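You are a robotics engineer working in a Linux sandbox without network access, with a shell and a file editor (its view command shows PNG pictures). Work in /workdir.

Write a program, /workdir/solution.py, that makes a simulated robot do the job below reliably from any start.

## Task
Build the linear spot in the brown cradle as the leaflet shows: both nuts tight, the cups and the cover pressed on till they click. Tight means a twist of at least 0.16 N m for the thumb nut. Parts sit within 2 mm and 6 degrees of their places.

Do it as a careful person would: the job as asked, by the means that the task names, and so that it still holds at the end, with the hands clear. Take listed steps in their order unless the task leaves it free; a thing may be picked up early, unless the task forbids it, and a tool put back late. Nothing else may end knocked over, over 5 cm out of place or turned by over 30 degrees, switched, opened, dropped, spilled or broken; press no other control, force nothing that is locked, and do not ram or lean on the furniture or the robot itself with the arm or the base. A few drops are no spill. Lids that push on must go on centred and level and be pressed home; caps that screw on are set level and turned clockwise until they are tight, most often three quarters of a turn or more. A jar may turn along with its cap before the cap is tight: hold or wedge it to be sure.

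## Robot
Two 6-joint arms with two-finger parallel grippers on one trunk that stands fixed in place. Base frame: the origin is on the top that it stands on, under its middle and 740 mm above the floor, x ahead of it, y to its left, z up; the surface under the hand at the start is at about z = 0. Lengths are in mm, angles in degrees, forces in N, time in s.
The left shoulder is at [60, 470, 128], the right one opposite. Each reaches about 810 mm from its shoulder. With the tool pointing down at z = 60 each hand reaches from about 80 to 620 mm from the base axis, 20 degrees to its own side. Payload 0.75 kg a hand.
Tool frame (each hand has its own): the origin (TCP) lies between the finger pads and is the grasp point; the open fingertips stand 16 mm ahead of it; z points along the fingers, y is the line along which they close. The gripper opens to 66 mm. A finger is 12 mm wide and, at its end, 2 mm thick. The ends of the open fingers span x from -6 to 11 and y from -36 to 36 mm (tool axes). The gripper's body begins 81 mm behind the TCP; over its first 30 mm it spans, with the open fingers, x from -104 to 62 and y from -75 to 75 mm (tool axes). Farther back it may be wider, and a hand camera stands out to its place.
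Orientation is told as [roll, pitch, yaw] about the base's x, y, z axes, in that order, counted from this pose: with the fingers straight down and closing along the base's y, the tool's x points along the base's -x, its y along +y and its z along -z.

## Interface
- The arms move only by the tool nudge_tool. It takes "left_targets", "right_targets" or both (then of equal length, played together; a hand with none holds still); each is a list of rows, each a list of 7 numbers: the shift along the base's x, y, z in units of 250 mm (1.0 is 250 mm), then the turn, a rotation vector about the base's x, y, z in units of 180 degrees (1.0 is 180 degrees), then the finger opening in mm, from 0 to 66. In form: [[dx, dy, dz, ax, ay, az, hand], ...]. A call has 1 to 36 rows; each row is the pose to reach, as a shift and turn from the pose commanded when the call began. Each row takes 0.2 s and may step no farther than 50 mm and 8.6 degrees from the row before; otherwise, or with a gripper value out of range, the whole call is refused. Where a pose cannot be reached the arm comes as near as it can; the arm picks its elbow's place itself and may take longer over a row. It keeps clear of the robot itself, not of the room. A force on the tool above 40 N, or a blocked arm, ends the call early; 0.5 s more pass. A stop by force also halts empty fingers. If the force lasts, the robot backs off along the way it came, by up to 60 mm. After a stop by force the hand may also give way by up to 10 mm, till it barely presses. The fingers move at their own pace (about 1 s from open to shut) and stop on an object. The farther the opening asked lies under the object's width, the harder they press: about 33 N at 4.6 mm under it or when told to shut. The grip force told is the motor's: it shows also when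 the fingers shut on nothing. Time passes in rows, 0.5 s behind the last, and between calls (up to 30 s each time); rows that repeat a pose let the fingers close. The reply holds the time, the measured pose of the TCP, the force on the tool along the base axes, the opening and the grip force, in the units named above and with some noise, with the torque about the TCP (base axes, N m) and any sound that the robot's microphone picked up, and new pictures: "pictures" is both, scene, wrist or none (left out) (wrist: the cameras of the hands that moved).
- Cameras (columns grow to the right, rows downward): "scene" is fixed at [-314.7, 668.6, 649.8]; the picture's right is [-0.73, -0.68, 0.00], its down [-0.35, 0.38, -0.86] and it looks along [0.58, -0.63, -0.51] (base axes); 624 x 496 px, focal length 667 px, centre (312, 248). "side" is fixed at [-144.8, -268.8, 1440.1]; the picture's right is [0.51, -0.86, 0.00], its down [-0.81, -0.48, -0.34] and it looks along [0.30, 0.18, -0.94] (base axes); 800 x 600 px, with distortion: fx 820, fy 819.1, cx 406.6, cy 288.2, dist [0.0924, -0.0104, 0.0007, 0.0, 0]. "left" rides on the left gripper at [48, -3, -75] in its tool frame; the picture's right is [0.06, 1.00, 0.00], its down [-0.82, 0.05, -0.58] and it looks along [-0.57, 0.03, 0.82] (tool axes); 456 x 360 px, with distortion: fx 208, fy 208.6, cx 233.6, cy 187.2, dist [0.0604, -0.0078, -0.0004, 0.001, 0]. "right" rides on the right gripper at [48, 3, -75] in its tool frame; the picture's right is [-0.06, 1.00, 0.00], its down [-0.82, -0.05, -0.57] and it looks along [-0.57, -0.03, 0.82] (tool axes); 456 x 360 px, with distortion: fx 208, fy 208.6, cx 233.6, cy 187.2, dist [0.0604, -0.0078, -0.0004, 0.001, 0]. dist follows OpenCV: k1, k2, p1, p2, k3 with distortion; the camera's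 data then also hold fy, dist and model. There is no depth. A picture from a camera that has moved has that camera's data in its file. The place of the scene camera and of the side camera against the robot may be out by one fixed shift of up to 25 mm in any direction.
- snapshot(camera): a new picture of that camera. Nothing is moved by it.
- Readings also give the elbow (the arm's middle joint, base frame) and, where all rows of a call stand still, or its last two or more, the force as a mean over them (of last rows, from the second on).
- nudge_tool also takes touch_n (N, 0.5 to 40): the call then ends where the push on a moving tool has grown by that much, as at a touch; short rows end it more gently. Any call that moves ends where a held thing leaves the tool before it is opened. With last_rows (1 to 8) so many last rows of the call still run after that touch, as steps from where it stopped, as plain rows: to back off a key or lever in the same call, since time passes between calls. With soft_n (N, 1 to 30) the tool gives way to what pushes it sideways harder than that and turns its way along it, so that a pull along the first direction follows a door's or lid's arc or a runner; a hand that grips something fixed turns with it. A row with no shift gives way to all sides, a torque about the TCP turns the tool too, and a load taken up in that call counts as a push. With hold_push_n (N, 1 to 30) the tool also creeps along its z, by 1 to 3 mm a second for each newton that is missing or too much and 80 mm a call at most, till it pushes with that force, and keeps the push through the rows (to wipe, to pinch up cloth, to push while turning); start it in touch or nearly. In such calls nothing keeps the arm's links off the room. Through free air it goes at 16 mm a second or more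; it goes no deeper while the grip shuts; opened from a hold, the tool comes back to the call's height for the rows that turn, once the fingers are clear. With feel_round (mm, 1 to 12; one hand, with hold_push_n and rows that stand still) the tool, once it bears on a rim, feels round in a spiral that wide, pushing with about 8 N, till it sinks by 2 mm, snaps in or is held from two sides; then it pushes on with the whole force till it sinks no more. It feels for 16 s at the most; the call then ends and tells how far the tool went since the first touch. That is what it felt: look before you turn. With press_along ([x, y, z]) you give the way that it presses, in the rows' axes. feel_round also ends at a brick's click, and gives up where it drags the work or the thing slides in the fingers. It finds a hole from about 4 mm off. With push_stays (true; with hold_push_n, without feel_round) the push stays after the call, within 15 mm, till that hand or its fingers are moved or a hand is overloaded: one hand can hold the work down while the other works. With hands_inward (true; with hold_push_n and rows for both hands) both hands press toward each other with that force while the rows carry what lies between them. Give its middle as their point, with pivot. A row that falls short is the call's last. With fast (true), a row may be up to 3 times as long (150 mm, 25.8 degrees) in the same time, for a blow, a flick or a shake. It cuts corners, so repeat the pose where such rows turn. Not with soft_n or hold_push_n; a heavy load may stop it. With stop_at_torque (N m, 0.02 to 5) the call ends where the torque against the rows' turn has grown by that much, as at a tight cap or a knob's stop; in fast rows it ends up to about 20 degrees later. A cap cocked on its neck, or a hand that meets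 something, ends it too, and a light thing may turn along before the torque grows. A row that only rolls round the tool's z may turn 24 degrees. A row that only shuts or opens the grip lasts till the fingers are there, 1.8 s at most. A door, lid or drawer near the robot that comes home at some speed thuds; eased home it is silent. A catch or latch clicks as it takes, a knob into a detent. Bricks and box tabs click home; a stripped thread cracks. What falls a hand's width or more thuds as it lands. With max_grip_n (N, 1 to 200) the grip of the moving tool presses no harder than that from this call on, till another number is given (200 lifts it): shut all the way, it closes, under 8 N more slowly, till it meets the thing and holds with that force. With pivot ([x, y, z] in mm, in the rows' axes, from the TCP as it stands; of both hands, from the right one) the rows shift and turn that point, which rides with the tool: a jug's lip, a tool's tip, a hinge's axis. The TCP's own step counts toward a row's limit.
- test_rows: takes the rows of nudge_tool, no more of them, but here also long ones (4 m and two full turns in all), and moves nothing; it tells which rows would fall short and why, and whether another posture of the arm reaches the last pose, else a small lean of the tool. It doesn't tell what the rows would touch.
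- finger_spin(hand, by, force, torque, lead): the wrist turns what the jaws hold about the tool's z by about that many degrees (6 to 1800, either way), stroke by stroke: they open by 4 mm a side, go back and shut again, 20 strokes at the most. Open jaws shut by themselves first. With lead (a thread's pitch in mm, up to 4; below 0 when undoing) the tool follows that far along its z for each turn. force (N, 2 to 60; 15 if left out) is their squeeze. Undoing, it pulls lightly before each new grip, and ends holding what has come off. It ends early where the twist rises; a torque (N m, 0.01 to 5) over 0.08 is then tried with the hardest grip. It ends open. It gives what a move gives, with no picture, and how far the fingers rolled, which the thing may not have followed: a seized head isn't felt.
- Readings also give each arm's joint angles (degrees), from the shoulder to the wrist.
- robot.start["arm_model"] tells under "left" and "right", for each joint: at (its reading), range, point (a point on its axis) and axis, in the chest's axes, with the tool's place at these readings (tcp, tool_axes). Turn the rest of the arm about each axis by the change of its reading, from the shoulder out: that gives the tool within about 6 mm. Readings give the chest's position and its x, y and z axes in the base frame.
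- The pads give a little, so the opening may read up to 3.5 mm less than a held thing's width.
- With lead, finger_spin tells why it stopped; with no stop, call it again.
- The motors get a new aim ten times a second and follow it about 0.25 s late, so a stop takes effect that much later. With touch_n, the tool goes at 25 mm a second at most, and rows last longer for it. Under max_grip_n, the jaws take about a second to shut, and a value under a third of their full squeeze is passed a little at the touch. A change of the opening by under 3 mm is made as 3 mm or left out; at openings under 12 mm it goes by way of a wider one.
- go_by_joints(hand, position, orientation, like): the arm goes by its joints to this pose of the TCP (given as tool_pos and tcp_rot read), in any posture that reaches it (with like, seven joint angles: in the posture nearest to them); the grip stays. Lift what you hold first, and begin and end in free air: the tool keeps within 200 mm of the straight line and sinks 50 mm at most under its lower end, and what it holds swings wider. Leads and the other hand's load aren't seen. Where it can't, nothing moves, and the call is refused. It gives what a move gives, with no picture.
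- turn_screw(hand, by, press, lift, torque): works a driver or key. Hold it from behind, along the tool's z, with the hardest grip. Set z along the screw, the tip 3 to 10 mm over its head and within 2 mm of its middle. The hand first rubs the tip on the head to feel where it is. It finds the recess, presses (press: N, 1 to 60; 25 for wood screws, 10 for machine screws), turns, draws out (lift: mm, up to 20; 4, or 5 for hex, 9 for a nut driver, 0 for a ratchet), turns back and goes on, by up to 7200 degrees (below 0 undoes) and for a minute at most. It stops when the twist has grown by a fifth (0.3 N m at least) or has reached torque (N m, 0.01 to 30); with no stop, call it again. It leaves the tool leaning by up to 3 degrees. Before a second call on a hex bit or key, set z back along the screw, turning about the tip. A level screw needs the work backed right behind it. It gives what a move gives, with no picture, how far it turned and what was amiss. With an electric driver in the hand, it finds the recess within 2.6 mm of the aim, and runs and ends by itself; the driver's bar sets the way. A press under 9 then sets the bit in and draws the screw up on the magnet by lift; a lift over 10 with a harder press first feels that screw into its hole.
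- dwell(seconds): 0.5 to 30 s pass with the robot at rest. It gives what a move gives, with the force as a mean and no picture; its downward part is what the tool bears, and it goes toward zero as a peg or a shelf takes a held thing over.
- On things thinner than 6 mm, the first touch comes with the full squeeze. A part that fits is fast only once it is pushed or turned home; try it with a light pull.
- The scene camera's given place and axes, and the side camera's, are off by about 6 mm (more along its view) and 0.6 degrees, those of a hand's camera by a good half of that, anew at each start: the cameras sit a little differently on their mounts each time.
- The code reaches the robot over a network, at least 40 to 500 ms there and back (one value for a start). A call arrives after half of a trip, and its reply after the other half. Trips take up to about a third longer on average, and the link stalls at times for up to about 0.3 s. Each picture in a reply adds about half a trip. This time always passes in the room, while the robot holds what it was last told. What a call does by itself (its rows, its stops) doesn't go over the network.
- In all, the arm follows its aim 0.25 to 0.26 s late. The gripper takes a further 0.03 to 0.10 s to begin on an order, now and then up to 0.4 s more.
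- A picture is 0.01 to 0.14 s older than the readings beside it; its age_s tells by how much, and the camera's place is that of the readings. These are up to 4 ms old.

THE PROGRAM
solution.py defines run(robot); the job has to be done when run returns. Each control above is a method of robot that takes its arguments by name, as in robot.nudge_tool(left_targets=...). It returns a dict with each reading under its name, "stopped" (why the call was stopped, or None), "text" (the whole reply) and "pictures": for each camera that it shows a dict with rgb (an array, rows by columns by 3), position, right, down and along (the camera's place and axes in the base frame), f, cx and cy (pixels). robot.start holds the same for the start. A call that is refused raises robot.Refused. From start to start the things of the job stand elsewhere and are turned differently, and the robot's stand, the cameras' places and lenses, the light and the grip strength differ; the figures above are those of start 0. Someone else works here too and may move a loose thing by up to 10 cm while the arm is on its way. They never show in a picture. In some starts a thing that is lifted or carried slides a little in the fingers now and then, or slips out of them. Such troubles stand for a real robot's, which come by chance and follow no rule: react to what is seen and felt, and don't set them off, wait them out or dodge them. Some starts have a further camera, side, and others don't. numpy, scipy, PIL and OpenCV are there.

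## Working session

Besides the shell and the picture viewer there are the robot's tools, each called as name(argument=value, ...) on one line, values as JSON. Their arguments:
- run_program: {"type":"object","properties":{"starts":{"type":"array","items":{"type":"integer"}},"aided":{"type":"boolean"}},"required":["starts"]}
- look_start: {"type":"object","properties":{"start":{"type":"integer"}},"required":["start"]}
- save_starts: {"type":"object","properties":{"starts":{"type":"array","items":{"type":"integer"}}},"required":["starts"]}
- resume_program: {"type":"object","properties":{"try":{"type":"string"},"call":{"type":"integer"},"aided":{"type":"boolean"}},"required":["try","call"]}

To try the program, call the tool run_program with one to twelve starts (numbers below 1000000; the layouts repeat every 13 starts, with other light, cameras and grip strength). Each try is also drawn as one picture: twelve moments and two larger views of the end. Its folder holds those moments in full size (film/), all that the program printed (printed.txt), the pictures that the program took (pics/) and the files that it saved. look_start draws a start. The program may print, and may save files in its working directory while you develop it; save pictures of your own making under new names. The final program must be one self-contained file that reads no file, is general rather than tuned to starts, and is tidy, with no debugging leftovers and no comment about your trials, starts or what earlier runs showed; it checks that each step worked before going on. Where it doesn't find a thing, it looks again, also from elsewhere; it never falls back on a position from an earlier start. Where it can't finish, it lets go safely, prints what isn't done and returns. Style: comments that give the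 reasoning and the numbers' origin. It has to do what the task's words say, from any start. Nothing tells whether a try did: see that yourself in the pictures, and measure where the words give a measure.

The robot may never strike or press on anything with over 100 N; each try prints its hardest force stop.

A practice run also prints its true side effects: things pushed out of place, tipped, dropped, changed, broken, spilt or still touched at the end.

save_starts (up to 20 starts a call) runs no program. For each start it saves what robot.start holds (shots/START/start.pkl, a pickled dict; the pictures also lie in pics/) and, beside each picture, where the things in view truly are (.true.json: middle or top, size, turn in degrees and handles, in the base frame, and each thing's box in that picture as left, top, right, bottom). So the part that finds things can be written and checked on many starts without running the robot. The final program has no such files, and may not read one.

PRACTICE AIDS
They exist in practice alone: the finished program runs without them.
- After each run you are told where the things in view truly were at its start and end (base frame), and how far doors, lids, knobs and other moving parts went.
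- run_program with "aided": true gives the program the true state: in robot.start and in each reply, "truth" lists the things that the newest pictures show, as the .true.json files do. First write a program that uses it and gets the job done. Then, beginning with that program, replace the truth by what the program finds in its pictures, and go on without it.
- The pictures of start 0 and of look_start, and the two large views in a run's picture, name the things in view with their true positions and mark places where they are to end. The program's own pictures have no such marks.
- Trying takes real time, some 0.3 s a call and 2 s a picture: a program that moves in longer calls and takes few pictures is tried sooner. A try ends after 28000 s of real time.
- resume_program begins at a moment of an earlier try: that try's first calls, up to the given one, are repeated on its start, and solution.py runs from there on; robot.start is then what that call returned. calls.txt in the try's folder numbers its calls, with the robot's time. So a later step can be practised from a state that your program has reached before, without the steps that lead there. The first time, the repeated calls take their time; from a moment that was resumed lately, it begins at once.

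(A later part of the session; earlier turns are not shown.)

```bash
cd /workdir/dev; cat src/a_geom* src/b_vision* 
```

```text
import collections
import contextlib
import copy
import itertools
import math

import cv2
import numpy as np
from scipy.optimize import linear_sum_assignment
from scipy.spatial.transform import Rotation

# --------------------------------------------------------------------------------------
# Rigid poses: 4 x 4 matrices in mm. A twist is (shift in mm, rotation vector in radians).
# --------------------------------------------------------------------------------------
DEG = math.pi / 180
UP = np.array([0.0, 0.0, 1.0])


def unit(v):
    v = np.asarray(v, float)
    return v / np.maximum(np.linalg.norm(v, axis=-1, keepdims=True), 1e-12)


def wrap(angle, period=2 * math.pi):
    return (angle + period / 2) % period - period / 2


def shift(x, y=0.0, z=0.0):
    pose = np.eye(4)
    pose[:3, 3] = x if np.ndim(x) else (x, y, z)
    return pose


def turn(axis, angle):
    i, j = {'x': (1, 2), 'y': (2, 0), 'z': (0, 1)}[axis]
    pose = np.eye(4)
    pose[i, i] = pose[j, j] = math.cos(angle)
    pose[j, i] = math.sin(angle)
    pose[i, j] = -pose[j, i]
    return pose


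def lying(x, y, yaw, z=0.0):
    return shift(x, y, z) @ turn('z', yaw)


def yaw_of(pose):
    return math.atan2(pose[1, 0], pose[0, 0])


def inverse(pose):
    out = np.eye(4)
    out[:3, :3] = pose[:3, :3].T
    out[:3, 3] = -out[:3, :3] @ pose[:3, 3]
    return out


def carry(pose, points):
    return np.asarray(points, float) @ pose[:3, :3].T + pose[:3, 3]


def from_twist(twist):
    pose = shift(twist[:3])
    pose[:3, :3] = cv2.Rodrigues(np.array(twist[3:], float))[0]
    return pose


def to_twist(pose):
    return np.r_[pose[:3, 3], Rotation.from_matrix(pose[:3, :3]).as_rotvec()]


def difference(a, b):
    """The shift of the origin and the turn, in the outer axes, that take pose b to pose a."""
    return np.r_[a[:3, 3] - b[:3, 3], to_twist(a @ inverse(b))[3:]]


def adjoint(pose):
    """Turns a twist in the pose's own axes into the same motion in the outer axes."""
    rot = pose[:3, :3]
    out = np.kron(np.eye(2), rot)
    out[:3, 3:] = np.cross(pose[:3, 3], rot.T).T
    return out


def spread(mm, degrees):
    """Covariance of a pose from its standard errors, one for all axes or one for each."""
    return np.diag(np.r_[np.broadcast_to(mm, 3), np.broadcast_to(degrees, 3) * DEG] ** 2)


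# --------------------------------------------------------------------------------------
# Shapes: the edges that a part shows and the solids with which it hides others.
# --------------------------------------------------------------------------------------
class Shape:
    """Each edge sample holds its point, its tangent, the two faces that meet there (as vectors
    across them), the radius by which the edge is rounded, and a weight."""
    is_clear = False                        # does it show by its tint only?

    def __init__(self):
        self.edges = np.zeros((0, 14))
        self.walls = []                     # upright cylinders: x, y, z0, z1, radius, weight
        self.solids = []                    # pose, half sizes, is it round

    def _add(self, points, tangents, face_a, face_b, radius, weight):
        ones = np.ones((len(points), 1))
        rows = np.hstack([points, ones * tangents, ones * face_a, ones * face_b,
                          ones * radius, ones * weight])
        self.edges = np.vstack([self.edges, rows])
        return self

    def line(self, a, b, face_a, face_b, radius=0.0, weight=1.0):
        a, b = np.array(a, float), np.array(b, float)
        length = np.linalg.norm(b - a)
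        # Corners blur, so the samples keep off them; long edges need fewer per mm.
        count = max(1, int(1.9 * length ** 0.62 - 1.3))
        margin = min(0.35, 1.3 / length)
        at = margin + (1 - 2 * margin) * (np.arange(count)[:, None] + 0.5) / count
        return self._add(a + at * (b - a), (b - a) / length, face_a, face_b, radius, weight)

    def ring(self, centre, radius, flat, wall, rounded=0.0, weight=1.0):
        """A level circle. Its flat face runs `flat` mm outward, its wall `wall` mm upward."""
        count = int(10.3 + 2.1 * radius)
        angle = (np.arange(count) + 0.5) * 2 * math.pi / count
        out = np.c_[np.cos(angle), np.sin(angle), np.zeros(count)]
        points = centre + out * (radius + np.sign(flat) * rounded) + UP * np.sign(wall) * rounded
        return self._add(points, np.cross(UP, out), out * flat, UP * wall, rounded, weight)

    def outline_of(self, x0, x1, y0, y1, z, flat, wall, rounded=0.0, weight=1.0):
        """A level rectangle, with faces as for a ring."""
        grow = np.sign(flat) * rounded
        z = z + np.sign(wall) * rounded
        corners = np.array([[x0 - grow, y0 - grow, z], [x1 + grow, y0 - grow, z],
                            [x1 + grow, y1 + grow, z], [x0 - grow, y1 + grow, z]])
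        for a, b in zip(corners, np.roll(corners, -1, 0)):
            self.line(a, b, np.cross(unit(b - a), UP) * flat, UP * wall, rounded, weight)
        return self

    def solid(self, x0, x1, y0, y1, z0, z1, is_round=False):
        low, high = np.array([x0, y0, z0], float), np.array([x1, y1, z1], float)
        self.solids.append((shift((low + high) / 2), (high - low) / 2, is_round))
        return self

    def box(self, x0, x1, y0, y1, z0, z1, rounded=0.0, top=1.0, foot=0.5, upright=0.5):
        width, height = min(x1 - x0, y1 - y0), z1 - z0
        self.outline_of(x0, x1, y0, y1, z1, -width, -height, rounded, top)
        if foot:
            self.outline_of(x0, x1, y0, y1, z0, -width, height, rounded, foot)
        if upright and height > 5:
            for x, dx in ((x0 + rounded, x1 - x0), (x1 - rounded, x0 - x1)):
                for y, dy in ((y0 + rounded, y1 - y0), (y1 - rounded, y0 - y1)):
                    self.line((x, y, z0), (x, y, z1), (dx, 0, 0), (0, dy, 0), rounded, upright)
        r = rounded
        return self.solid(x0 + r, x1 - r, y0 + r, y1 - r, z0 + r, z1 - r)

    def post(self, x, y, radius, z0, z1, rounded=0.0, top=1.0, foot=0.5, wall=1.0):
        if top:
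            self.ring((x, y, z1), radius, -radius, z0 - z1, rounded, top)
        if foot:
            self.ring((x, y, z0), radius, -radius, z1 - z0, rounded, foot)
        if wall:
            self.walls.append((x, y, z0, z1, radius, wall))
        r = radius - rounded
        return self.solid(x - r, x + r, y - r, y + r, z0 + rounded, z1 - rounded, True)

    def join(self, other, pose=np.eye(4), weight=1.0):
        """Adds another upright shape; with no weight it only hides things."""
        if weight:
            rows = other.edges.copy()
            rows[:, :12] = (rows[:, :12].reshape(-1, 3) @ pose[:3, :3].T).reshape(-1, 12)
            rows[:, :3] += pose[:3, 3]
            rows[:, 13] *= weight
            self.edges = np.vstack([self.edges, rows])
            for x, y, z0, z1, radius, wall in other.walls:
                x, y, z = carry(pose, (x, y, z0))
                self.walls.append((x, y, z, z + z1 - z0, radius, wall * weight))
        self.solids += [(pose @ at, half, is_round) for at, half, is_round in other.solids]
        return self

    def distance(self, points):
        """From each point to the nearest solid; below zero inside one."""
        nearest = np.full(points.shape[:-1], np.inf)
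        for pose, half, is_round in self.solids:
            out = np.abs((points - pose[:3, 3]) @ pose[:3, :3])
            if is_round:
                out[..., 0] = np.hypot(out[..., 0], out[..., 1])
                out[..., 1] = -np.inf
            out -= half
            gap = np.sqrt((np.maximum(out, 0) ** 2).sum(-1)) + np.minimum(out.max(-1), 0)
            nearest = np.minimum(nearest, gap)
        return nearest

    def hides(self, points, eye, grow=-0.15):
        """Which points lie behind a solid, with the solids grown by so many mm."""
        hidden = np.zeros(len(points), bool)
        for pose, half, is_round in self.solids:
            start = (points - pose[:3, 3]) @ pose[:3, :3]
            way = (eye - points) @ pose[:3, :3] + 1e-9
            half = np.maximum(half + grow, 0.01)
            near, far = (-half - start) / way, (half - start) / way
            enter, leave = np.minimum(near, far).max(1), np.maximum(near, far).min(1)
            if is_round:
                a = (way[:, :2] ** 2).sum(1)
                b = (way[:, :2] * start[:, :2]).sum(1)
                root = b * b - a * ((start[:, :2] ** 2).sum(1) - half[0] ** 2)
                root = np.sqrt(np.maximum(root, 0))
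                enter, leave = np.maximum(enter, (-b - root) / a), np.minimum(leave, (root - b) / a)
            hidden |= np.maximum(enter, 0) < np.minimum(leave, 1)
        return hidden

    def facing(self, eye):
        """The edge samples for one eye: points, tangents, the way across them, how far the two
        faces run that way, and weights. Rounded edges show only where they are the outline."""
        rows = [self.edges]
        for x, y, z0, z1, radius, weight in self.walls:
            toward = math.atan2(eye[1] - y, eye[0] - x)
            graze = math.acos(min(1.0, radius / max(math.hypot(eye[0] - x, eye[1] - y), 1e-6)))
            count = max(1, int((z1 - z0) / 2.3))
            for angle in (toward + graze, toward - graze):
                out = np.array([math.cos(angle), math.sin(angle), 0.0]) * radius
                wall = np.tile(np.r_[out + (x, y, 0), UP, -out, -out, 0.0, weight], (count, 1))
                wall[:, 2] = z0 + (z1 - z0) * (np.arange(count) + 0.5) / count
                rows.append(wall)
        rows = np.vstack(rows)
        points, tangents, radius = rows[:, :3], rows[:, 3:6], rows[:, 12]
        across = np.cross(tangents, unit(eye - points))
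        weights = rows[:, 13] * (np.linalg.norm(across, axis=1) > 0.25)
        across = unit(across)
        across *= np.where((across * rows[:, 6:9]).sum(1) < 0, -1.0, 1.0)[:, None]
        runs = np.c_[(across * rows[:, 6:9]).sum(1), (across * rows[:, 9:12]).sum(1)]
        crease = runs[:, 1] < 0
        points = points - across * (radius * ~crease)[:, None]
        return points, tangents, across, runs, weights * ~(crease & (radius > 0))


# --------------------------------------------------------------------------------------
# Pictures and the fitting of shapes to them.
# --------------------------------------------------------------------------------------
def disc(radius):
    return cv2.getStructuringElement(cv2.MORPH_ELLIPSE, (2 * radius + 1,) * 2)


class Picture:
    def __init__(self, data):
        self.rgb = np.asarray(data['rgb'], np.float32)
        self.height, self.width = self.rgb.shape[:2]
        self.focal = np.array([data['f'], data.get('fy', data['f'])], float)
        self.centre = np.array([data['cx'], data['cy']], float) - 0.5       # to array indices
        self.dist = np.array(data.get('dist', np.zeros(5)), float)
        self.told = shift(np.array(data['position'], float))
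        axes = np.array([data['right'], data['down'], data['along']], float).T
        self.told[:3, :3] = Rotation.from_matrix(axes).as_matrix()
        self.pose = self.told
        self.clear = np.ones((self.height, self.width), bool)

    def project(self, points):
        """Pixels of points in the camera's axes, by OpenCV's lens model."""
        flat = points[..., :2] / np.maximum(points[..., 2:], 1e-3)
        x, y = flat[..., 0], flat[..., 1]
        r2 = np.minimum(x * x + y * y, 3.5)         # the polynomial folds back beyond the corners
        k1, k2, p1, p2, k3 = self.dist
        radial = 1 + r2 * (k1 + r2 * (k2 + r2 * k3))
        bent = np.stack([x * radial + 2 * p1 * x * y + p2 * (r2 + 2 * x * x),
                         y * radial + 2 * p2 * x * y + p1 * (r2 + 2 * y * y)], -1)
        return np.where(points[..., 2:] > 5, np.clip(bent * self.focal + self.centre, -1e4, 1e4), -1e4)

    def shows(self, pixels, border=3):
        x, y = np.round(pixels[..., 0]).astype(int), np.round(pixels[..., 1]).astype(int)
        inside = (x >= border) & (y >= border) & (x < self.width - border) & (y < self.height - border)
        return inside & self.clear[np.where(inside, y, 0), np.where(inside, x, 0)]

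    def mask(self, points, margin):
        """Marks the hull of some points (in the camera's axes) as not to be used."""
        pixels = np.round(self.project(points[points[:, 2] > 5.1])).astype(np.int32)
        if len(pixels):
            covered = np.zeros((self.height, self.width), np.uint8)
            cv2.fillConvexPoly(covered, cv2.convexHull(pixels), 1)
            self.clear &= cv2.dilate(covered, disc(margin)) == 0

    def tinted(self):
        """A clear lens is as bright as the white carrier, but 7 % bluer: that as a fourth colour."""
        return np.dstack([self.rgb, cv2.GaussianBlur(self.rgb @ np.float32((-8, -8, 16)), (0, 0), 1.0)])

    def sample(self, pixels, image=None):
        image = self.rgb if image is None else image
        return cv2.remap(image, pixels.astype(np.float32), None, cv2.INTER_CUBIC,
                         borderMode=cv2.BORDER_REPLICATE)


class Marks:
    """The edge samples of a shape that a picture should show, and the edges found near them."""
    STEP = 0.5
    PIXEL_ERROR = 0.5       # per sample; neighbours err together, so above the bare noise

    def __init__(self, picture, seen, shape, cover=None):
        self.picture, self.image = picture, picture.tinted() if shape.is_clear else picture.rgb
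        eye = inverse(seen)[:3, 3]
        points, tangents, across, runs, weights = shape.facing(eye)
        pixels = picture.project(carry(seen, points))
        index = np.nonzero((weights > 0) & picture.shows(pixels))[0]
        hidden = shape.hides(points[index], eye)
        if cover is not None:
            hidden |= cover.hides(points[index], eye, 1.5)
        index = index[~hidden]
        points, pixels, runs = points[index], pixels[index], runs[index]
        along = unit(picture.project(carry(seen, points + 0.1 * tangents[index])) - pixels)
        normals = np.c_[-along[:, 1], along[:, 0]]
        gain = ((picture.project(carry(seen, points + 0.1 * across[index])) - pixels) * normals).sum(1) / 0.1
        normals *= np.where(gain < 0, -1.0, 1.0)[:, None]
        # A face seen nearly edge-on merges with its neighbour's edge: creases beside it are
        # dropped and outlines count for less.
        narrow = np.abs(runs * gain[:, None]).min(1) < 2.0
        weights = weights[index] * np.where(narrow, 0.4 * (runs[:, 1] >= 0), 1.0)
        keep = weights > 0
        self.index, self.points, self.pixels = index[keep], points[keep], pixels[keep]
        self.normals, self.weights = normals[keep], weights[keep]
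        # Blur and bevels make a whole shape look a little larger or smaller, which would else be
        # taken for distance. The swell counts in standard errors: 0.15 pixels and 0.15 mm.
        self.swell, self.swelling = 0.0, (0.15 + 0.15 * np.abs(gain[keep])) * (runs[keep, 1] >= 0)

    def search(self, reach):
        """Finds the colour steps within so many pixels across each sample."""
        offsets = np.arange(-reach - 1, reach + 1.01, self.STEP)
        along = np.c_[self.normals[:, 1], -self.normals[:, 0]][:, None]
        line = self.pixels[:, None] + offsets[None, :, None] * self.normals[:, None]
        profile = sum(self.picture.sample(line + k * along, self.image) for k in (-0.8, 0, 0.8)) / 3
        # Steps count against the local brightness, so that dark parts weigh like bright ones.
        step = np.linalg.norm(profile[:, 2:] - profile[:, :-2], axis=2)
        strength = step / (profile[:, 1:-1, :3].mean(2) + 40)
        before, here, after = step[:, :-2], step[:, 1:-1], step[:, 2:]
        peak = (here > before) & (here >= after) & self.picture.shows(line[:, 2:-2], 2)
        self.offsets = offsets[2:-2] + self.STEP * 0.5 * (before - after) / np.minimum(before - 2 * here + after, -1e-6)
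        strength = strength[:, 1:-1] * peak
        self.strength = strength * (strength > 0.06)

    def match(self, seen, scale):
        """Residuals to the likeliest step of each sample, and how far to trust them."""
        moved = ((self.picture.project(carry(seen, self.points)) - self.pixels) * self.normals).sum(1)
        gaps = self.offsets - (moved + self.swell * self.swelling)[:, None]
        merit = self.strength / (self.strength + 0.25) * np.exp(-0.5 * (gaps / (1.5 * scale + 0.5)) ** 2)
        rows, best = np.arange(len(gaps)), merit.argmax(1)
        gap, strength = gaps[rows, best], self.strength[rows, best]
        trust = strength ** 2 / (strength ** 2 + 0.15 ** 2) / (1 + (gap / scale) ** 2) ** 2
        return np.where(strength > 0, gap, 0.0), np.where(strength > 0, trust, 0.0)

    def evidence(self, seen, scale):
        """Normal equations for the shape's twist, and the weight of the samples that fit."""
        gap, trust = self.match(seen, scale)
        slopes = np.c_[self.slopes(seen), self.swelling]
        weighted = slopes.T * (trust * self.weights / self.PIXEL_ERROR ** 2)
        info, push = weighted @ slopes, weighted @ gap
        info[6, 6] += 1
        push[6] -= self.swell
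        self.swell = np.clip(self.swell + push[6] / info[6, 6], -2.5, 2.5)
        share = info[:6, 6] / info[6, 6]
        return (info[:6, :6] - np.outer(share, info[6, :6]), push[:6] - share * push[6],
                self.weights @ ((np.abs(gap) < 0.9) & (trust > 0.03)))

    def slopes(self, seen):
        """Pixels across the edge for each unit of the shape's own twist."""
        local = carry(seen, self.points)
        pull = self.normals * self.picture.focal / local[:, 2:]
        pull = np.c_[pull, -(pull * local[:, :2]).sum(1) / local[:, 2]] @ seen[:3, :3]
        return np.c_[pull, np.cross(self.points, pull)]


class Fit:
    """Fits a shape's pose to pictures. `views` are pairs of a picture and its camera's pose in
    the frame of `guess`; `doubt` is the guess's covariance; `cover` (in that frame) hides."""

    def __init__(self, views, shape, guess, doubt, reaches=(5, 2.5, 1.5), cover=None):
        prior = np.linalg.inv(doubt)
        self.pose, self.info = guess, np.zeros((6, 6))
        self.count = self.score = 0.0
        for reach in reaches:
            hide = None if cover is None else Shape().join(cover, inverse(self.pose), 0)
            marks = [(Marks(picture, inverse(camera) @ self.pose, shape, hide), inverse(camera))
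                     for picture, camera in views]
            marks = [(mark, eye) for mark, eye in marks if len(mark.points)]
            if not marks:
                break
            for mark, _ in marks:
                mark.search(reach + 1)
            for scale in np.geomspace(reach * 0.7, max(0.6, reach * 0.3), 5):
                self.info, push, found = map(sum, zip(*(mark.evidence(eye @ self.pose, scale)
                                                        for mark, eye in marks)))
                push -= prior @ to_twist(inverse(guess) @ self.pose)
                self.pose = self.pose @ from_twist(np.linalg.solve(self.info + prior, push))
            self.count = sum(mark.weights.sum() for mark, _ in marks)
            self.score = found / self.count
        self.doubt = np.linalg.inv(self.info + prior)


def best_fit(views, shape, guesses, doubt, cover=None, good=0.85, lead=0.04):
    """Fits from one guess after another till the score is good. A later one has to lead to win."""
    best = None
    for guess in guesses:
        fit = Fit(views, shape, guess, doubt, (5, 2.5, 1.5), cover)
        fit.score *= min(1.0, fit.count / 15)
        if best is None or fit.score > best.score + lead:
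            best = fit
        if best.score > good:
            break
    return best
```

```bash
cd /workdir/dev; cat src/c_arm* src/d_parts* src/e_calib*
```

```text
# --------------------------------------------------------------------------------------
# The arm's geometry. Link lengths are those that reproduce the pose readings from the joint
# readings. The true arm differs from the read one by 18 constant errors, fitted anew in each run.
# --------------------------------------------------------------------------------------
UPPER_ARM, FOREARM, HAND = np.array([59.55, 0.0, 300.0]), 300.0, 199.75
LINKS = (('z', shift(0)), ('y', shift(0)), ('y', shift(UPPER_ARM)),
         ('z', shift(0)), ('y', shift(0, 0, FOREARM)), ('z', shift(0, 0, HAND)))
FINGERS_DOWN = np.diag([-1.0, 1.0, -1.0, 1.0])
# Standard errors before any picture: shoulder pose, joint zeros, camera mount (task's figures).
ARM_DOUBT = np.r_[2, 2, 3, np.array([0.4, 0.4, 0.2, 1, 1, 1, 3, 3, 3]) * DEG, 4, 4, 4, [0.3 * DEG] * 3]

# A finger's outline, triangulated from the hand's camera (tool axes; y from the pad outward).
BLADE = np.array([(7.3, 2.2, 17.3), (7.3, 0.2, 17.3), (-2.3, 0.2, 16.5), (-20, 4.7, -40),
                  (-26, 6.3, -60), (25, 8, -50), (21, 21, -40)])
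KNUCKLE = np.array([(20.5, 12, -36), (20.5, 45, -36), (25, 8, -50), (-26, 6.3, -60), (-26, 90, -60)])
# Balls (x, y, z, radius) that fill the gripper's body as the task gives it: rail, camera, housing, wrist.
BODY = np.array([(0, -52, -98, 27), (0, 0, -100, 36), (0, 52, -98, 27), (44, 0, -92, 20), (-45, 0, -108, 30),
                 (-78, 0, -108, 31), (-70, 0, -138, 33), (0, 0, -145, 45), (0, 0, -190, 45)], float)
GLOBE = unit([(x, y, z) for x in range(-2, 3) for y in range(-2, 3) for z in range(-2, 3) if x or y or z])


def moved(pose, balls):
    return np.c_[carry(pose, balls[:, :3]), balls[:, 3]]


def finger_hulls(opening):
    """Blade and knuckle of each finger, with points along the edges since the lens bends them."""
    part = np.linspace(0, 1, 8)[:, None, None, None]
    hulls = [(corners + (0, opening / 2, 0)) * (1, sign, 1) for sign in (1, -1) for corners in (BLADE, KNUCKLE)]
    return [(hull[:, None] * part + hull[None] * (1 - part)).reshape(-1, 3) for hull in hulls]


def hand_balls(opening):
    """The blades' three long edges as points, the knuckles and the body as balls."""
    part = np.array([0, 0.1, 0.2, 0.35, 0.5, 0.7, 1])[:, None]
    finger = np.vstack([BLADE[a] + part * (BLADE[b] - BLADE[a]) for a, b in ((0, 6), (1, 5), (2, 3))])
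    finger = np.vstack([np.c_[finger, np.zeros(len(finger))], (0, 22, -58, 24)]) + (0, opening / 2, 0, 0)
    return np.vstack([finger, finger * (1, -1, 1, 1), BODY])


def arm_balls(frames):
    """Base column, upper arm and forearm."""
    shoulder, elbow, wrist = (frames[joint][:3, 3] for joint in (1, 2, 4))
    links = ((shoulder * (1, 1, 0), shoulder, 80, 3), (shoulder, elbow, 62, 6), (elbow, wrist, 45, 7))
    return np.vstack([np.c_[np.linspace(a, b, count), np.full(count, radius)] for a, b, radius, count in links])


class Kinematics:
    def __init__(self, side, start):
        self.side = side
        self.sign = 1 if side == 'left' else -1
        self.shoulder = np.array([60.0, 470.0 * self.sign, 128.0])
        self.errors = np.zeros(18)
        self.other = self.table_colour = None
        self.mount = inverse(self.read_pose(start)) @ Picture(start['pictures'][side]).told

    def read_pose(self, reply):
        pose = shift(np.array(reply[self.side + '_tool_pos'], float))
        pose[:3, :3] = Rotation.from_euler('xyz', reply[self.side + '_tcp_rot'], degrees=True).as_matrix()
        return pose @ FINGERS_DOWN

    def read_angles(self, reply, pose=None):
        """The joint readings are rounded to 0.1 degree, so the finer pose reading sharpens them.
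        The third reading is a dummy joint; the left arm counts its upright axes backward."""
        angles = np.array(reply[self.side + '_joint angles'], float)[[0, 1, 3, 4, 5, 6]] * DEG
        angles = angles * [-self.sign, 1, 1, -self.sign, 1, -self.sign]
        frames = self.chain(angles, False)
        gap = difference(self.read_pose(reply) if pose is None else pose, frames[-1])
        slopes = self.motions(frames, frames[-1][:3, 3])
        weighted = slopes.T @ np.linalg.inv(spread(0.1, 0.05))
        return angles + np.linalg.solve(weighted @ slopes + np.eye(6) / (0.05 * DEG) ** 2, weighted @ gap)

    def chain(self, angles, true=True):
        """The frames of the six joints; the last is the tool's."""
        pose, frames = shift(self.shoulder), []
        if true:
            pose, angles = pose @ from_twist(self.errors[:6]), angles + self.errors[6:12]
        for (axis, link), angle in zip(LINKS, angles):
            pose = pose @ link @ turn(axis, angle)
            frames.append(pose)
        return frames

    def angles_for(self, tool, true=True):
        """Joint readings at which the tool has that pose, elbow up."""
        base = shift(self.shoulder) @ from_twist(self.errors[:6] * true)
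        tool = inverse(base) @ tool
        wrist = carry(tool, (0, 0, -HAND))
        upper, crook = np.linalg.norm(UPPER_ARM), math.atan2(UPPER_ARM[0], UPPER_ARM[2])
        bend = math.acos(np.clip((wrist @ wrist - upper ** 2 - FOREARM ** 2) / (2 * upper * FOREARM), -1, 1))
        waist = math.atan2(wrist[1], wrist[0])
        lean = (math.atan2(math.hypot(*wrist[:2]), wrist[2]) - crook
                - math.atan2(FOREARM * math.sin(bend), upper + FOREARM * math.cos(bend)))
        rest = inverse(turn('z', waist) @ turn('y', lean + bend + crook)) @ tool
        angles = np.array([waist, lean, bend + crook, math.atan2(rest[1, 2], rest[0, 2]),
                           math.acos(np.clip(rest[2, 2], -1, 1)), math.atan2(rest[2, 1], -rest[2, 0])])
        return wrap(angles - self.errors[6:12] * true)

    @staticmethod
    def motions(frames, point):
        """For a unit of each joint (columns): the shift of a point on the hand, and the turn."""
        axes = np.array([frame[:3, 2 if axis == 'z' else 1] for frame, (axis, _) in zip(frames, LINKS)])
        return np.c_[np.cross(axes, point - np.array(frames)[:, :3, 3]), axes].T

    def camera_on_tool(self):
        return self.mount @ from_twist(self.errors[12:])

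    def camera_motions(self, angles):
        """The twist of the hand's camera (base axes) for a unit of each of the 18 errors."""
        frames = self.chain(angles)
        return np.c_[adjoint(shift(self.shoulder)), self.motions(frames, np.zeros(3)),
                     adjoint(frames[-1] @ self.camera_on_tool())]


class HandPicture(Picture):
    """A picture by a hand's camera. It keeps the readings, so that its pose follows the calibration."""

    def __init__(self, arm, reply):
        super().__init__(reply['pictures'][arm.side])
        read = arm.read_pose(reply)
        read[:3, :3] = (self.told @ inverse(arm.mount))[:3, :3]             # told with more digits
        self.arm, self.angles = arm, arm.read_angles(reply, read)
        self.readings = {name: value for name, value in reply.items() if name != 'pictures'}
        self.place()
        self.mask_robot()

    def place(self):
        self.tool = self.arm.chain(self.angles)[-1]
        self.pose = self.tool @ self.arm.camera_on_tool()

    def mask_robot(self):
        """Hides the own fingers and the other arm. An uncalibrated mount is up to 14 pixels off."""
        margin = 2 if self.arm.errors.any() else 14
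        self.clear[:] = True
        for hull in finger_hulls(self.readings[self.arm.side + '_grip_width']):
            self.mask(carry(inverse(self.arm.camera_on_tool()), hull), margin)
        other = self.arm.other
        frames = other.chain(other.read_angles(self.readings))
        for hull in finger_hulls(self.readings[other.side + '_grip_width'])[::2]:
            self.mask(carry(inverse(self.pose) @ frames[-1], hull), margin)
        for *centre, radius in np.vstack([arm_balls(frames), moved(frames[-1], BODY)]):
            self.mask(carry(inverse(self.pose), centre) + radius * GLOBE, 0)

    def likeness(self, kind):
        """0 to 1 for each pixel: how much its colour, set against the table's, is that of a kind.
        A channel that is burnt out may be as bright as the kind needs."""
        smooth, (mean, width) = cv2.GaussianBlur(self.rgb, (0, 0), 0.7), TINTS[kind]
        colour = np.log((smooth + 5) / (self.arm.table_colour + 5))
        colour = np.where(smooth > 245, np.maximum(colour, mean[0] + np.array([mean[1], 0, -mean[2]])), colour)
        red, green, blue = cv2.split(colour.astype(np.float32))
        square = sum(((value - m) / w) ** 2 for value, m, w in zip((green, red - green, green - blue), mean, width))
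        return 1 / (1 + square ** 2)


# --------------------------------------------------------------------------------------
# The parts. Sizes were measured in close pictures. Each frame has its origin at the middle of
# the underside and its x along the part.
# --------------------------------------------------------------------------------------
PLATE_TOP = 10.0


def plate_shape(top, foot):
    return Shape().box(-145, 145, -40, 50, 0, PLATE_TOP, 2.0, top=top, foot=foot, upright=0)


def with_stops(shape):
    def stop(half, inner, outer):
        block = Shape().line((-half, outer, 18), (half, outer, 18), (0, -6, 0), (0, 0, -8))
        for x in (-half, half):
            block.line((x, inner, 18), (x, outer, 18), (-x, 0, 0), (0, 0, -8))
        return block.solid(-half, half, inner, outer, PLATE_TOP, 18)

    for angle in (0, math.pi):
        shape.join(stop(14, 115.5, 121.5), turn('z', angle + math.pi / 2))
        for x in (-85, 85):
            shape.join(stop(12, 20.5, 26.5), turn('z', angle) @ shift(x))
    return shape


def with_letters(shape):
    """The straight strokes of the print on the plate."""
    for x in (69.02, 61.19, 57.78, 51.86, 48.40, 30.49, 9.18, -11.64, -48.02, -56.53, -64.35):
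        for side in (-0.92, 0.92):
            shape.line((x + side, 37, PLATE_TOP), (x + side, 45.8, PLATE_TOP),
                       (-2 * side, 0, 0), (4 * side, 0, 0), weight=0.5)
    bars = {45.8: ((64, 70), (42.5, 49), (-54.3, -47.5), (-62.3, -56), (-70.2, -64)),
            37.0: ((42.7, 49), (-15.5, -8), (-54, -47.5), (3.5, 9.5), (25, 31), (-32.5, -27))}
    for y, spans in bars.items():
        inward = 1.5 * np.sign(41.4 - y)
        for x0, x1 in spans:
            shape.line((x0, y, PLATE_TOP), (x1, y, PLATE_TOP), (0, inward, 0), (0, -3 * inward, 0))
    return shape


STUDS, CELLS, TABS = (-98, 98), (-64, -32, 0, 32, 64), (-127.2, 127.2)


def sink_shape():
    """The fins hide the foot's edge. The studs' tapered tips, the ledges and the tabs have little contrast."""
    shape = Shape().box(-113.3, 113.3, -17.55, 17.55, 0, 29.6, foot=0, upright=0.3)
    for stud, angle in zip(STUDS, (0, math.pi)):
        shape.post(stud, 0, 2.6, 30, 52.5, top=0, foot=0.2)
        end = Shape().box(110, 135.2, -11, 11, 11.5, 14.9, top=0.3, foot=0, upright=0)
        shape.join(end.box(126, 128.5, -5.8, 5.8, 14.9, 28.5, top=0.5, foot=0, upright=0.5), turn('z', angle))
    return shape


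def drilled(shape, places, radius, height, weight=1.0):
    """The lower rim shows through a hole, which the solid would hide: only the upper one counts."""
    for x in places:
        shape.ring((x, 0, height), radius, 5, -height, 0, weight)
    return shape


def strip_shape():
    shape = drilled(Shape().box(-110, 110, -15, 15, 0, 1.6, foot=0), STUDS, 3.75, 1.6)
    for x in CELLS:
        shape.outline_of(x - 4, x + 4, -4, 4, 2.4, -2, -0.8, 0, 0.3)
    return shape


def lens_shape():
    """A short cylinder on a tapered foot."""
    shape = Shape().post(0, 0, 10.3, 6, 15, 0.3, foot=0).ring((0, 0, 6), 10.4, -10.4, 9, 0.3, 0.5)
    shape.post(0, 0, 6.7, 0, 6, 0.3, top=0, foot=1, wall=0)
    shape.is_clear = True
    return shape


def cup_shape():
    """A tube whose wall is rounded off toward a thin rim."""
    shape = Shape().post(0, 0, 13.85, 0, 17.8, top=0).ring((0, 0, 20.4), 13.85, -1.8, -20, 2.6)
    return shape.post(0, 0, 12.1, 0, 20.4, top=0, foot=0, wall=0).ring((0, 0, 20.4), 12.1, 1.8, -20, 0, 0.5)


def clip_shape():
    """The frame is that of the orange body; the wire loop points along +x."""
    shape = Shape().box(-6.4, 6.4, -11, 11, 0, 16, 0.4)
    return shape.outline_of(-2.1, 2.1, -6.6, 6.6, 16, 4, -16).solid(6.4, 33, -7.5, 7.5, 1, 3)


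SHAPES = {
    'cradle': with_letters(with_stops(plate_shape(0.15, 0))),      # the bevel blurs the outline
    'rails': Shape().box(229, 241, -62, 62, 0, 14).box(369, 381, -62, 62, 0, 14),    # in the cradle's frame
    'leaflet': Shape().box(0, 2, -211, 211, 0, 298, top=0.5, foot=1.0, upright=1.0),
    'sink': sink_shape(),
    'bar': drilled(Shape().box(-110, 110, -15, 15, 0, 4), STUDS, 3.7, 4),
    'strip': strip_shape(),
    'carrier': drilled(drilled(Shape().box(-110, 110, -16, 16, 0, 8), STUDS, 3.5, 8), CELLS, 8.34, 8),
    'nut': drilled(Shape().post(0, 0, 11.0, 2.5, 14, top=0).ring((0, 0, 14), 10.5, -7, -2), [0], 3.25, 14),
    'lens': lens_shape(),
    'cup': cup_shape(),
    'clip': clip_shape(),
    'cover': drilled(Shape().box(-116.5, 116.5, -21.5, 21.5, 0, 38, 0.5), CELLS, 14.7, 38),
}
# The leaflet is an A3 board; its frame lies in its lower edge, with z up its face and x behind it.
LEAFLET_LEAN, LEAFLET_FOOT = 30.3 * DEG, 4.4
SIZES = {'sink': (226, 36, 30), 'bar': (220, 30, 4), 'strip': (220, 30, 1.6), 'carrier': (220, 32, 8),
         'nut': (22, 22, 14), 'lens': (20.6, 20.6, 15), 'cup': (27.6, 27.6, 20), 'clip': (12.8, 22, 16),
         'cover': (233, 43, 38), 'cradle': (290, 90, PLATE_TOP)}
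COIL = 6.5              # by which a clip's spring stands out from its body, low down on the loop's side
ROUND, FLAT = ('nut', 'lens', 'cup'), ('bar', 'strip', 'carrier')
# Colour against the table's, in logarithms (brightness, red over green, green over blue): the
# mean and the spread. Metal and gloss vary much in brightness.
TINTS = {'cradle': ((-0.35, 0.40, 0.24), (0.35, 0.13, 0.13)), 'sink': ((0.0, 0.11, -0.09), (0.8, 0.11, 0.075)),
         'bar': ((0.05, 0.50, 0.44), (0.7, 0.2, 0.16)), 'strip': ((0.07, -0.50, 0.32), (0.5, 0.28, 0.2)),
         'carrier': ((0.65, 0.09, 0.02), (0.3, 0.12, 0.1)), 'nut': ((0.15, 0.30, 0.95), (0.8, 0.22, 0.4)),
         'lens': ((0.47, 0.06, -0.05), (0.25, 0.1, 0.08)), 'cup': ((-1.8, 0.04, 0.0), (1.2, 0.3, 0.3)),
         'clip': ((-0.05, 0.66, 0.38), (0.6, 0.25, 0.3)), 'cover': ((0.62, 0.08, -0.02), (0.35, 0.12, 0.1))}


def is_long(kind):
    return SIZES[kind][0] > 100


class Thing:
    def __init__(self, kind, pose, score=1.0):
        self.kind, self.pose, self.score, self.shape = kind, pose, score, SHAPES[kind]


def gather(things, weight=0.0):
    """Some things as one shape. The lenses' edges are too faint to count among the others."""
    shape = Shape()
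    for thing in things:
        shape.join(thing.shape, thing.pose, weight * (not thing.shape.is_clear))
    return shape


# --------------------------------------------------------------------------------------
# Calibration: the cradle and the parts lie level on the table, so pictures of them from many
# postures give both their places and each arm's errors.
# --------------------------------------------------------------------------------------
def plate_only(picture, cradle):
    """The picture reduced to the wooden patches on the plate's expected place, without stops,
    letters and thin rails."""
    patch = (cv2.GaussianBlur(picture.likeness('cradle'), (0, 0), 1.0) > 0.3).astype(np.uint8)
    outlines = cv2.findContours(cv2.morphologyEx(patch, cv2.MORPH_CLOSE, disc(4)),
                                cv2.RETR_EXTERNAL, cv2.CHAIN_APPROX_SIMPLE)[0]
    cv2.drawContours(patch, outlines, -1, 1, -1)
    labels = cv2.connectedComponents(cv2.morphologyEx(patch, cv2.MORPH_OPEN, disc(8)))[1]
    plate = [(x, y, PLATE_TOP) for x in range(-120, 121, 10) for y in (-20, 5, 30)]
    pixels = picture.project(carry(inverse(picture.pose) @ cradle.pose, plate))
    column, row = np.round(pixels[picture.shows(pixels)]).astype(int).T
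    votes = np.bincount(labels[row, column], minlength=2)[1:]
    patch = np.isin(labels, 1 + np.nonzero(votes > 2)[0]).astype(np.float32)
    plain = copy.copy(picture)
    plain.rgb = np.dstack([cv2.GaussianBlur(patch, (0, 0), 1.0) * 200] * 3)
    return plain


def calibrate(arms, pictures, cradle):
    """Uncalibrated, the cradle is up to 40 pixels off. Its patch, then its outline and stops, bring
    it within the 3 pixels in which no stroke of the print is mistaken for its neighbour."""
    for reaches in ((50, 30, 20, 10), (15, 8, 5)):
        adjust(arms, [(plate_only(picture, cradle), cradle, plate_shape(1, 1)) for picture in pictures], reaches)
        for picture in pictures:
            picture.place()
            picture.mask_robot()
    adjust(arms, [(picture, cradle, with_stops(plate_shape(1, 0))) for picture in pictures], (9, 6, 4, 2.5))
    return adjust(arms, [(picture, cradle, cradle.shape) for picture in pictures], (2.5, 1.5, 1.5))


def adjust(arms, sightings, reaches):
    """Gauss-Newton on the arms' errors and on each thing's x, y and yaw. A sighting is a picture,
    a thing and the shape to look for. Gives the share of the edges that were found."""
    things = list(dict.fromkeys(thing for _, thing, _ in sightings))
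    pictures = dict.fromkeys(picture for picture, _, _ in sightings)
    weak = np.r_[ARM_DOUBT, ARM_DOUBT, [100, 100, 1] * len(things)] ** -2.0
    for reach in reaches:
        marks = [(Marks(picture, inverse(picture.pose) @ thing.pose, shape), thing)
                 for picture, thing, shape in sightings]
        marks = [(mark, thing) for mark, thing in marks if len(mark.points)]
        for mark, _ in marks:
            mark.search(reach + 1)
        for scale in np.geomspace(reach * 0.7, max(0.6, reach * 0.3), 4):
            normal, found = np.diag(weak), 0.0
            pull = -weak * np.r_[arms[0].errors, arms[1].errors, np.zeros(3 * len(things))]
            for mark, thing in marks:
                picture, to_thing = mark.picture, adjoint(inverse(thing.pose))
                info, push, fitting = mark.evidence(inverse(picture.pose) @ thing.pose, scale)
                # A picture is no better than its pose reading, however many edges it shows.
                at_tool = to_thing @ adjoint(picture.tool)
                soften = np.linalg.inv(np.eye(6) + info @ at_tool @ spread(0.12, 0.03) @ at_tool.T)
                slopes = np.zeros((6, len(weak)))
                first = 18 * arms.index(picture.arm)
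                slopes[:, first:first + 18] = -to_thing @ picture.arm.camera_motions(picture.angles)
                slopes[[0, 1, 5], 36 + 3 * things.index(thing) + np.arange(3)] = 1
                normal += slopes.T @ soften @ info @ slopes
                pull += slopes.T @ soften @ push
                found += fitting
            step = np.linalg.solve(normal, pull)
            arms[0].errors += step[:18]
            arms[1].errors += step[18:36]
            for thing, change in zip(things, step[36:].reshape(-1, 3)):
                thing.pose = thing.pose @ lying(*change)
            for picture in pictures:
                picture.place()
    return found / max(1.0, sum(mark.weights.sum() for mark, _ in marks))
```

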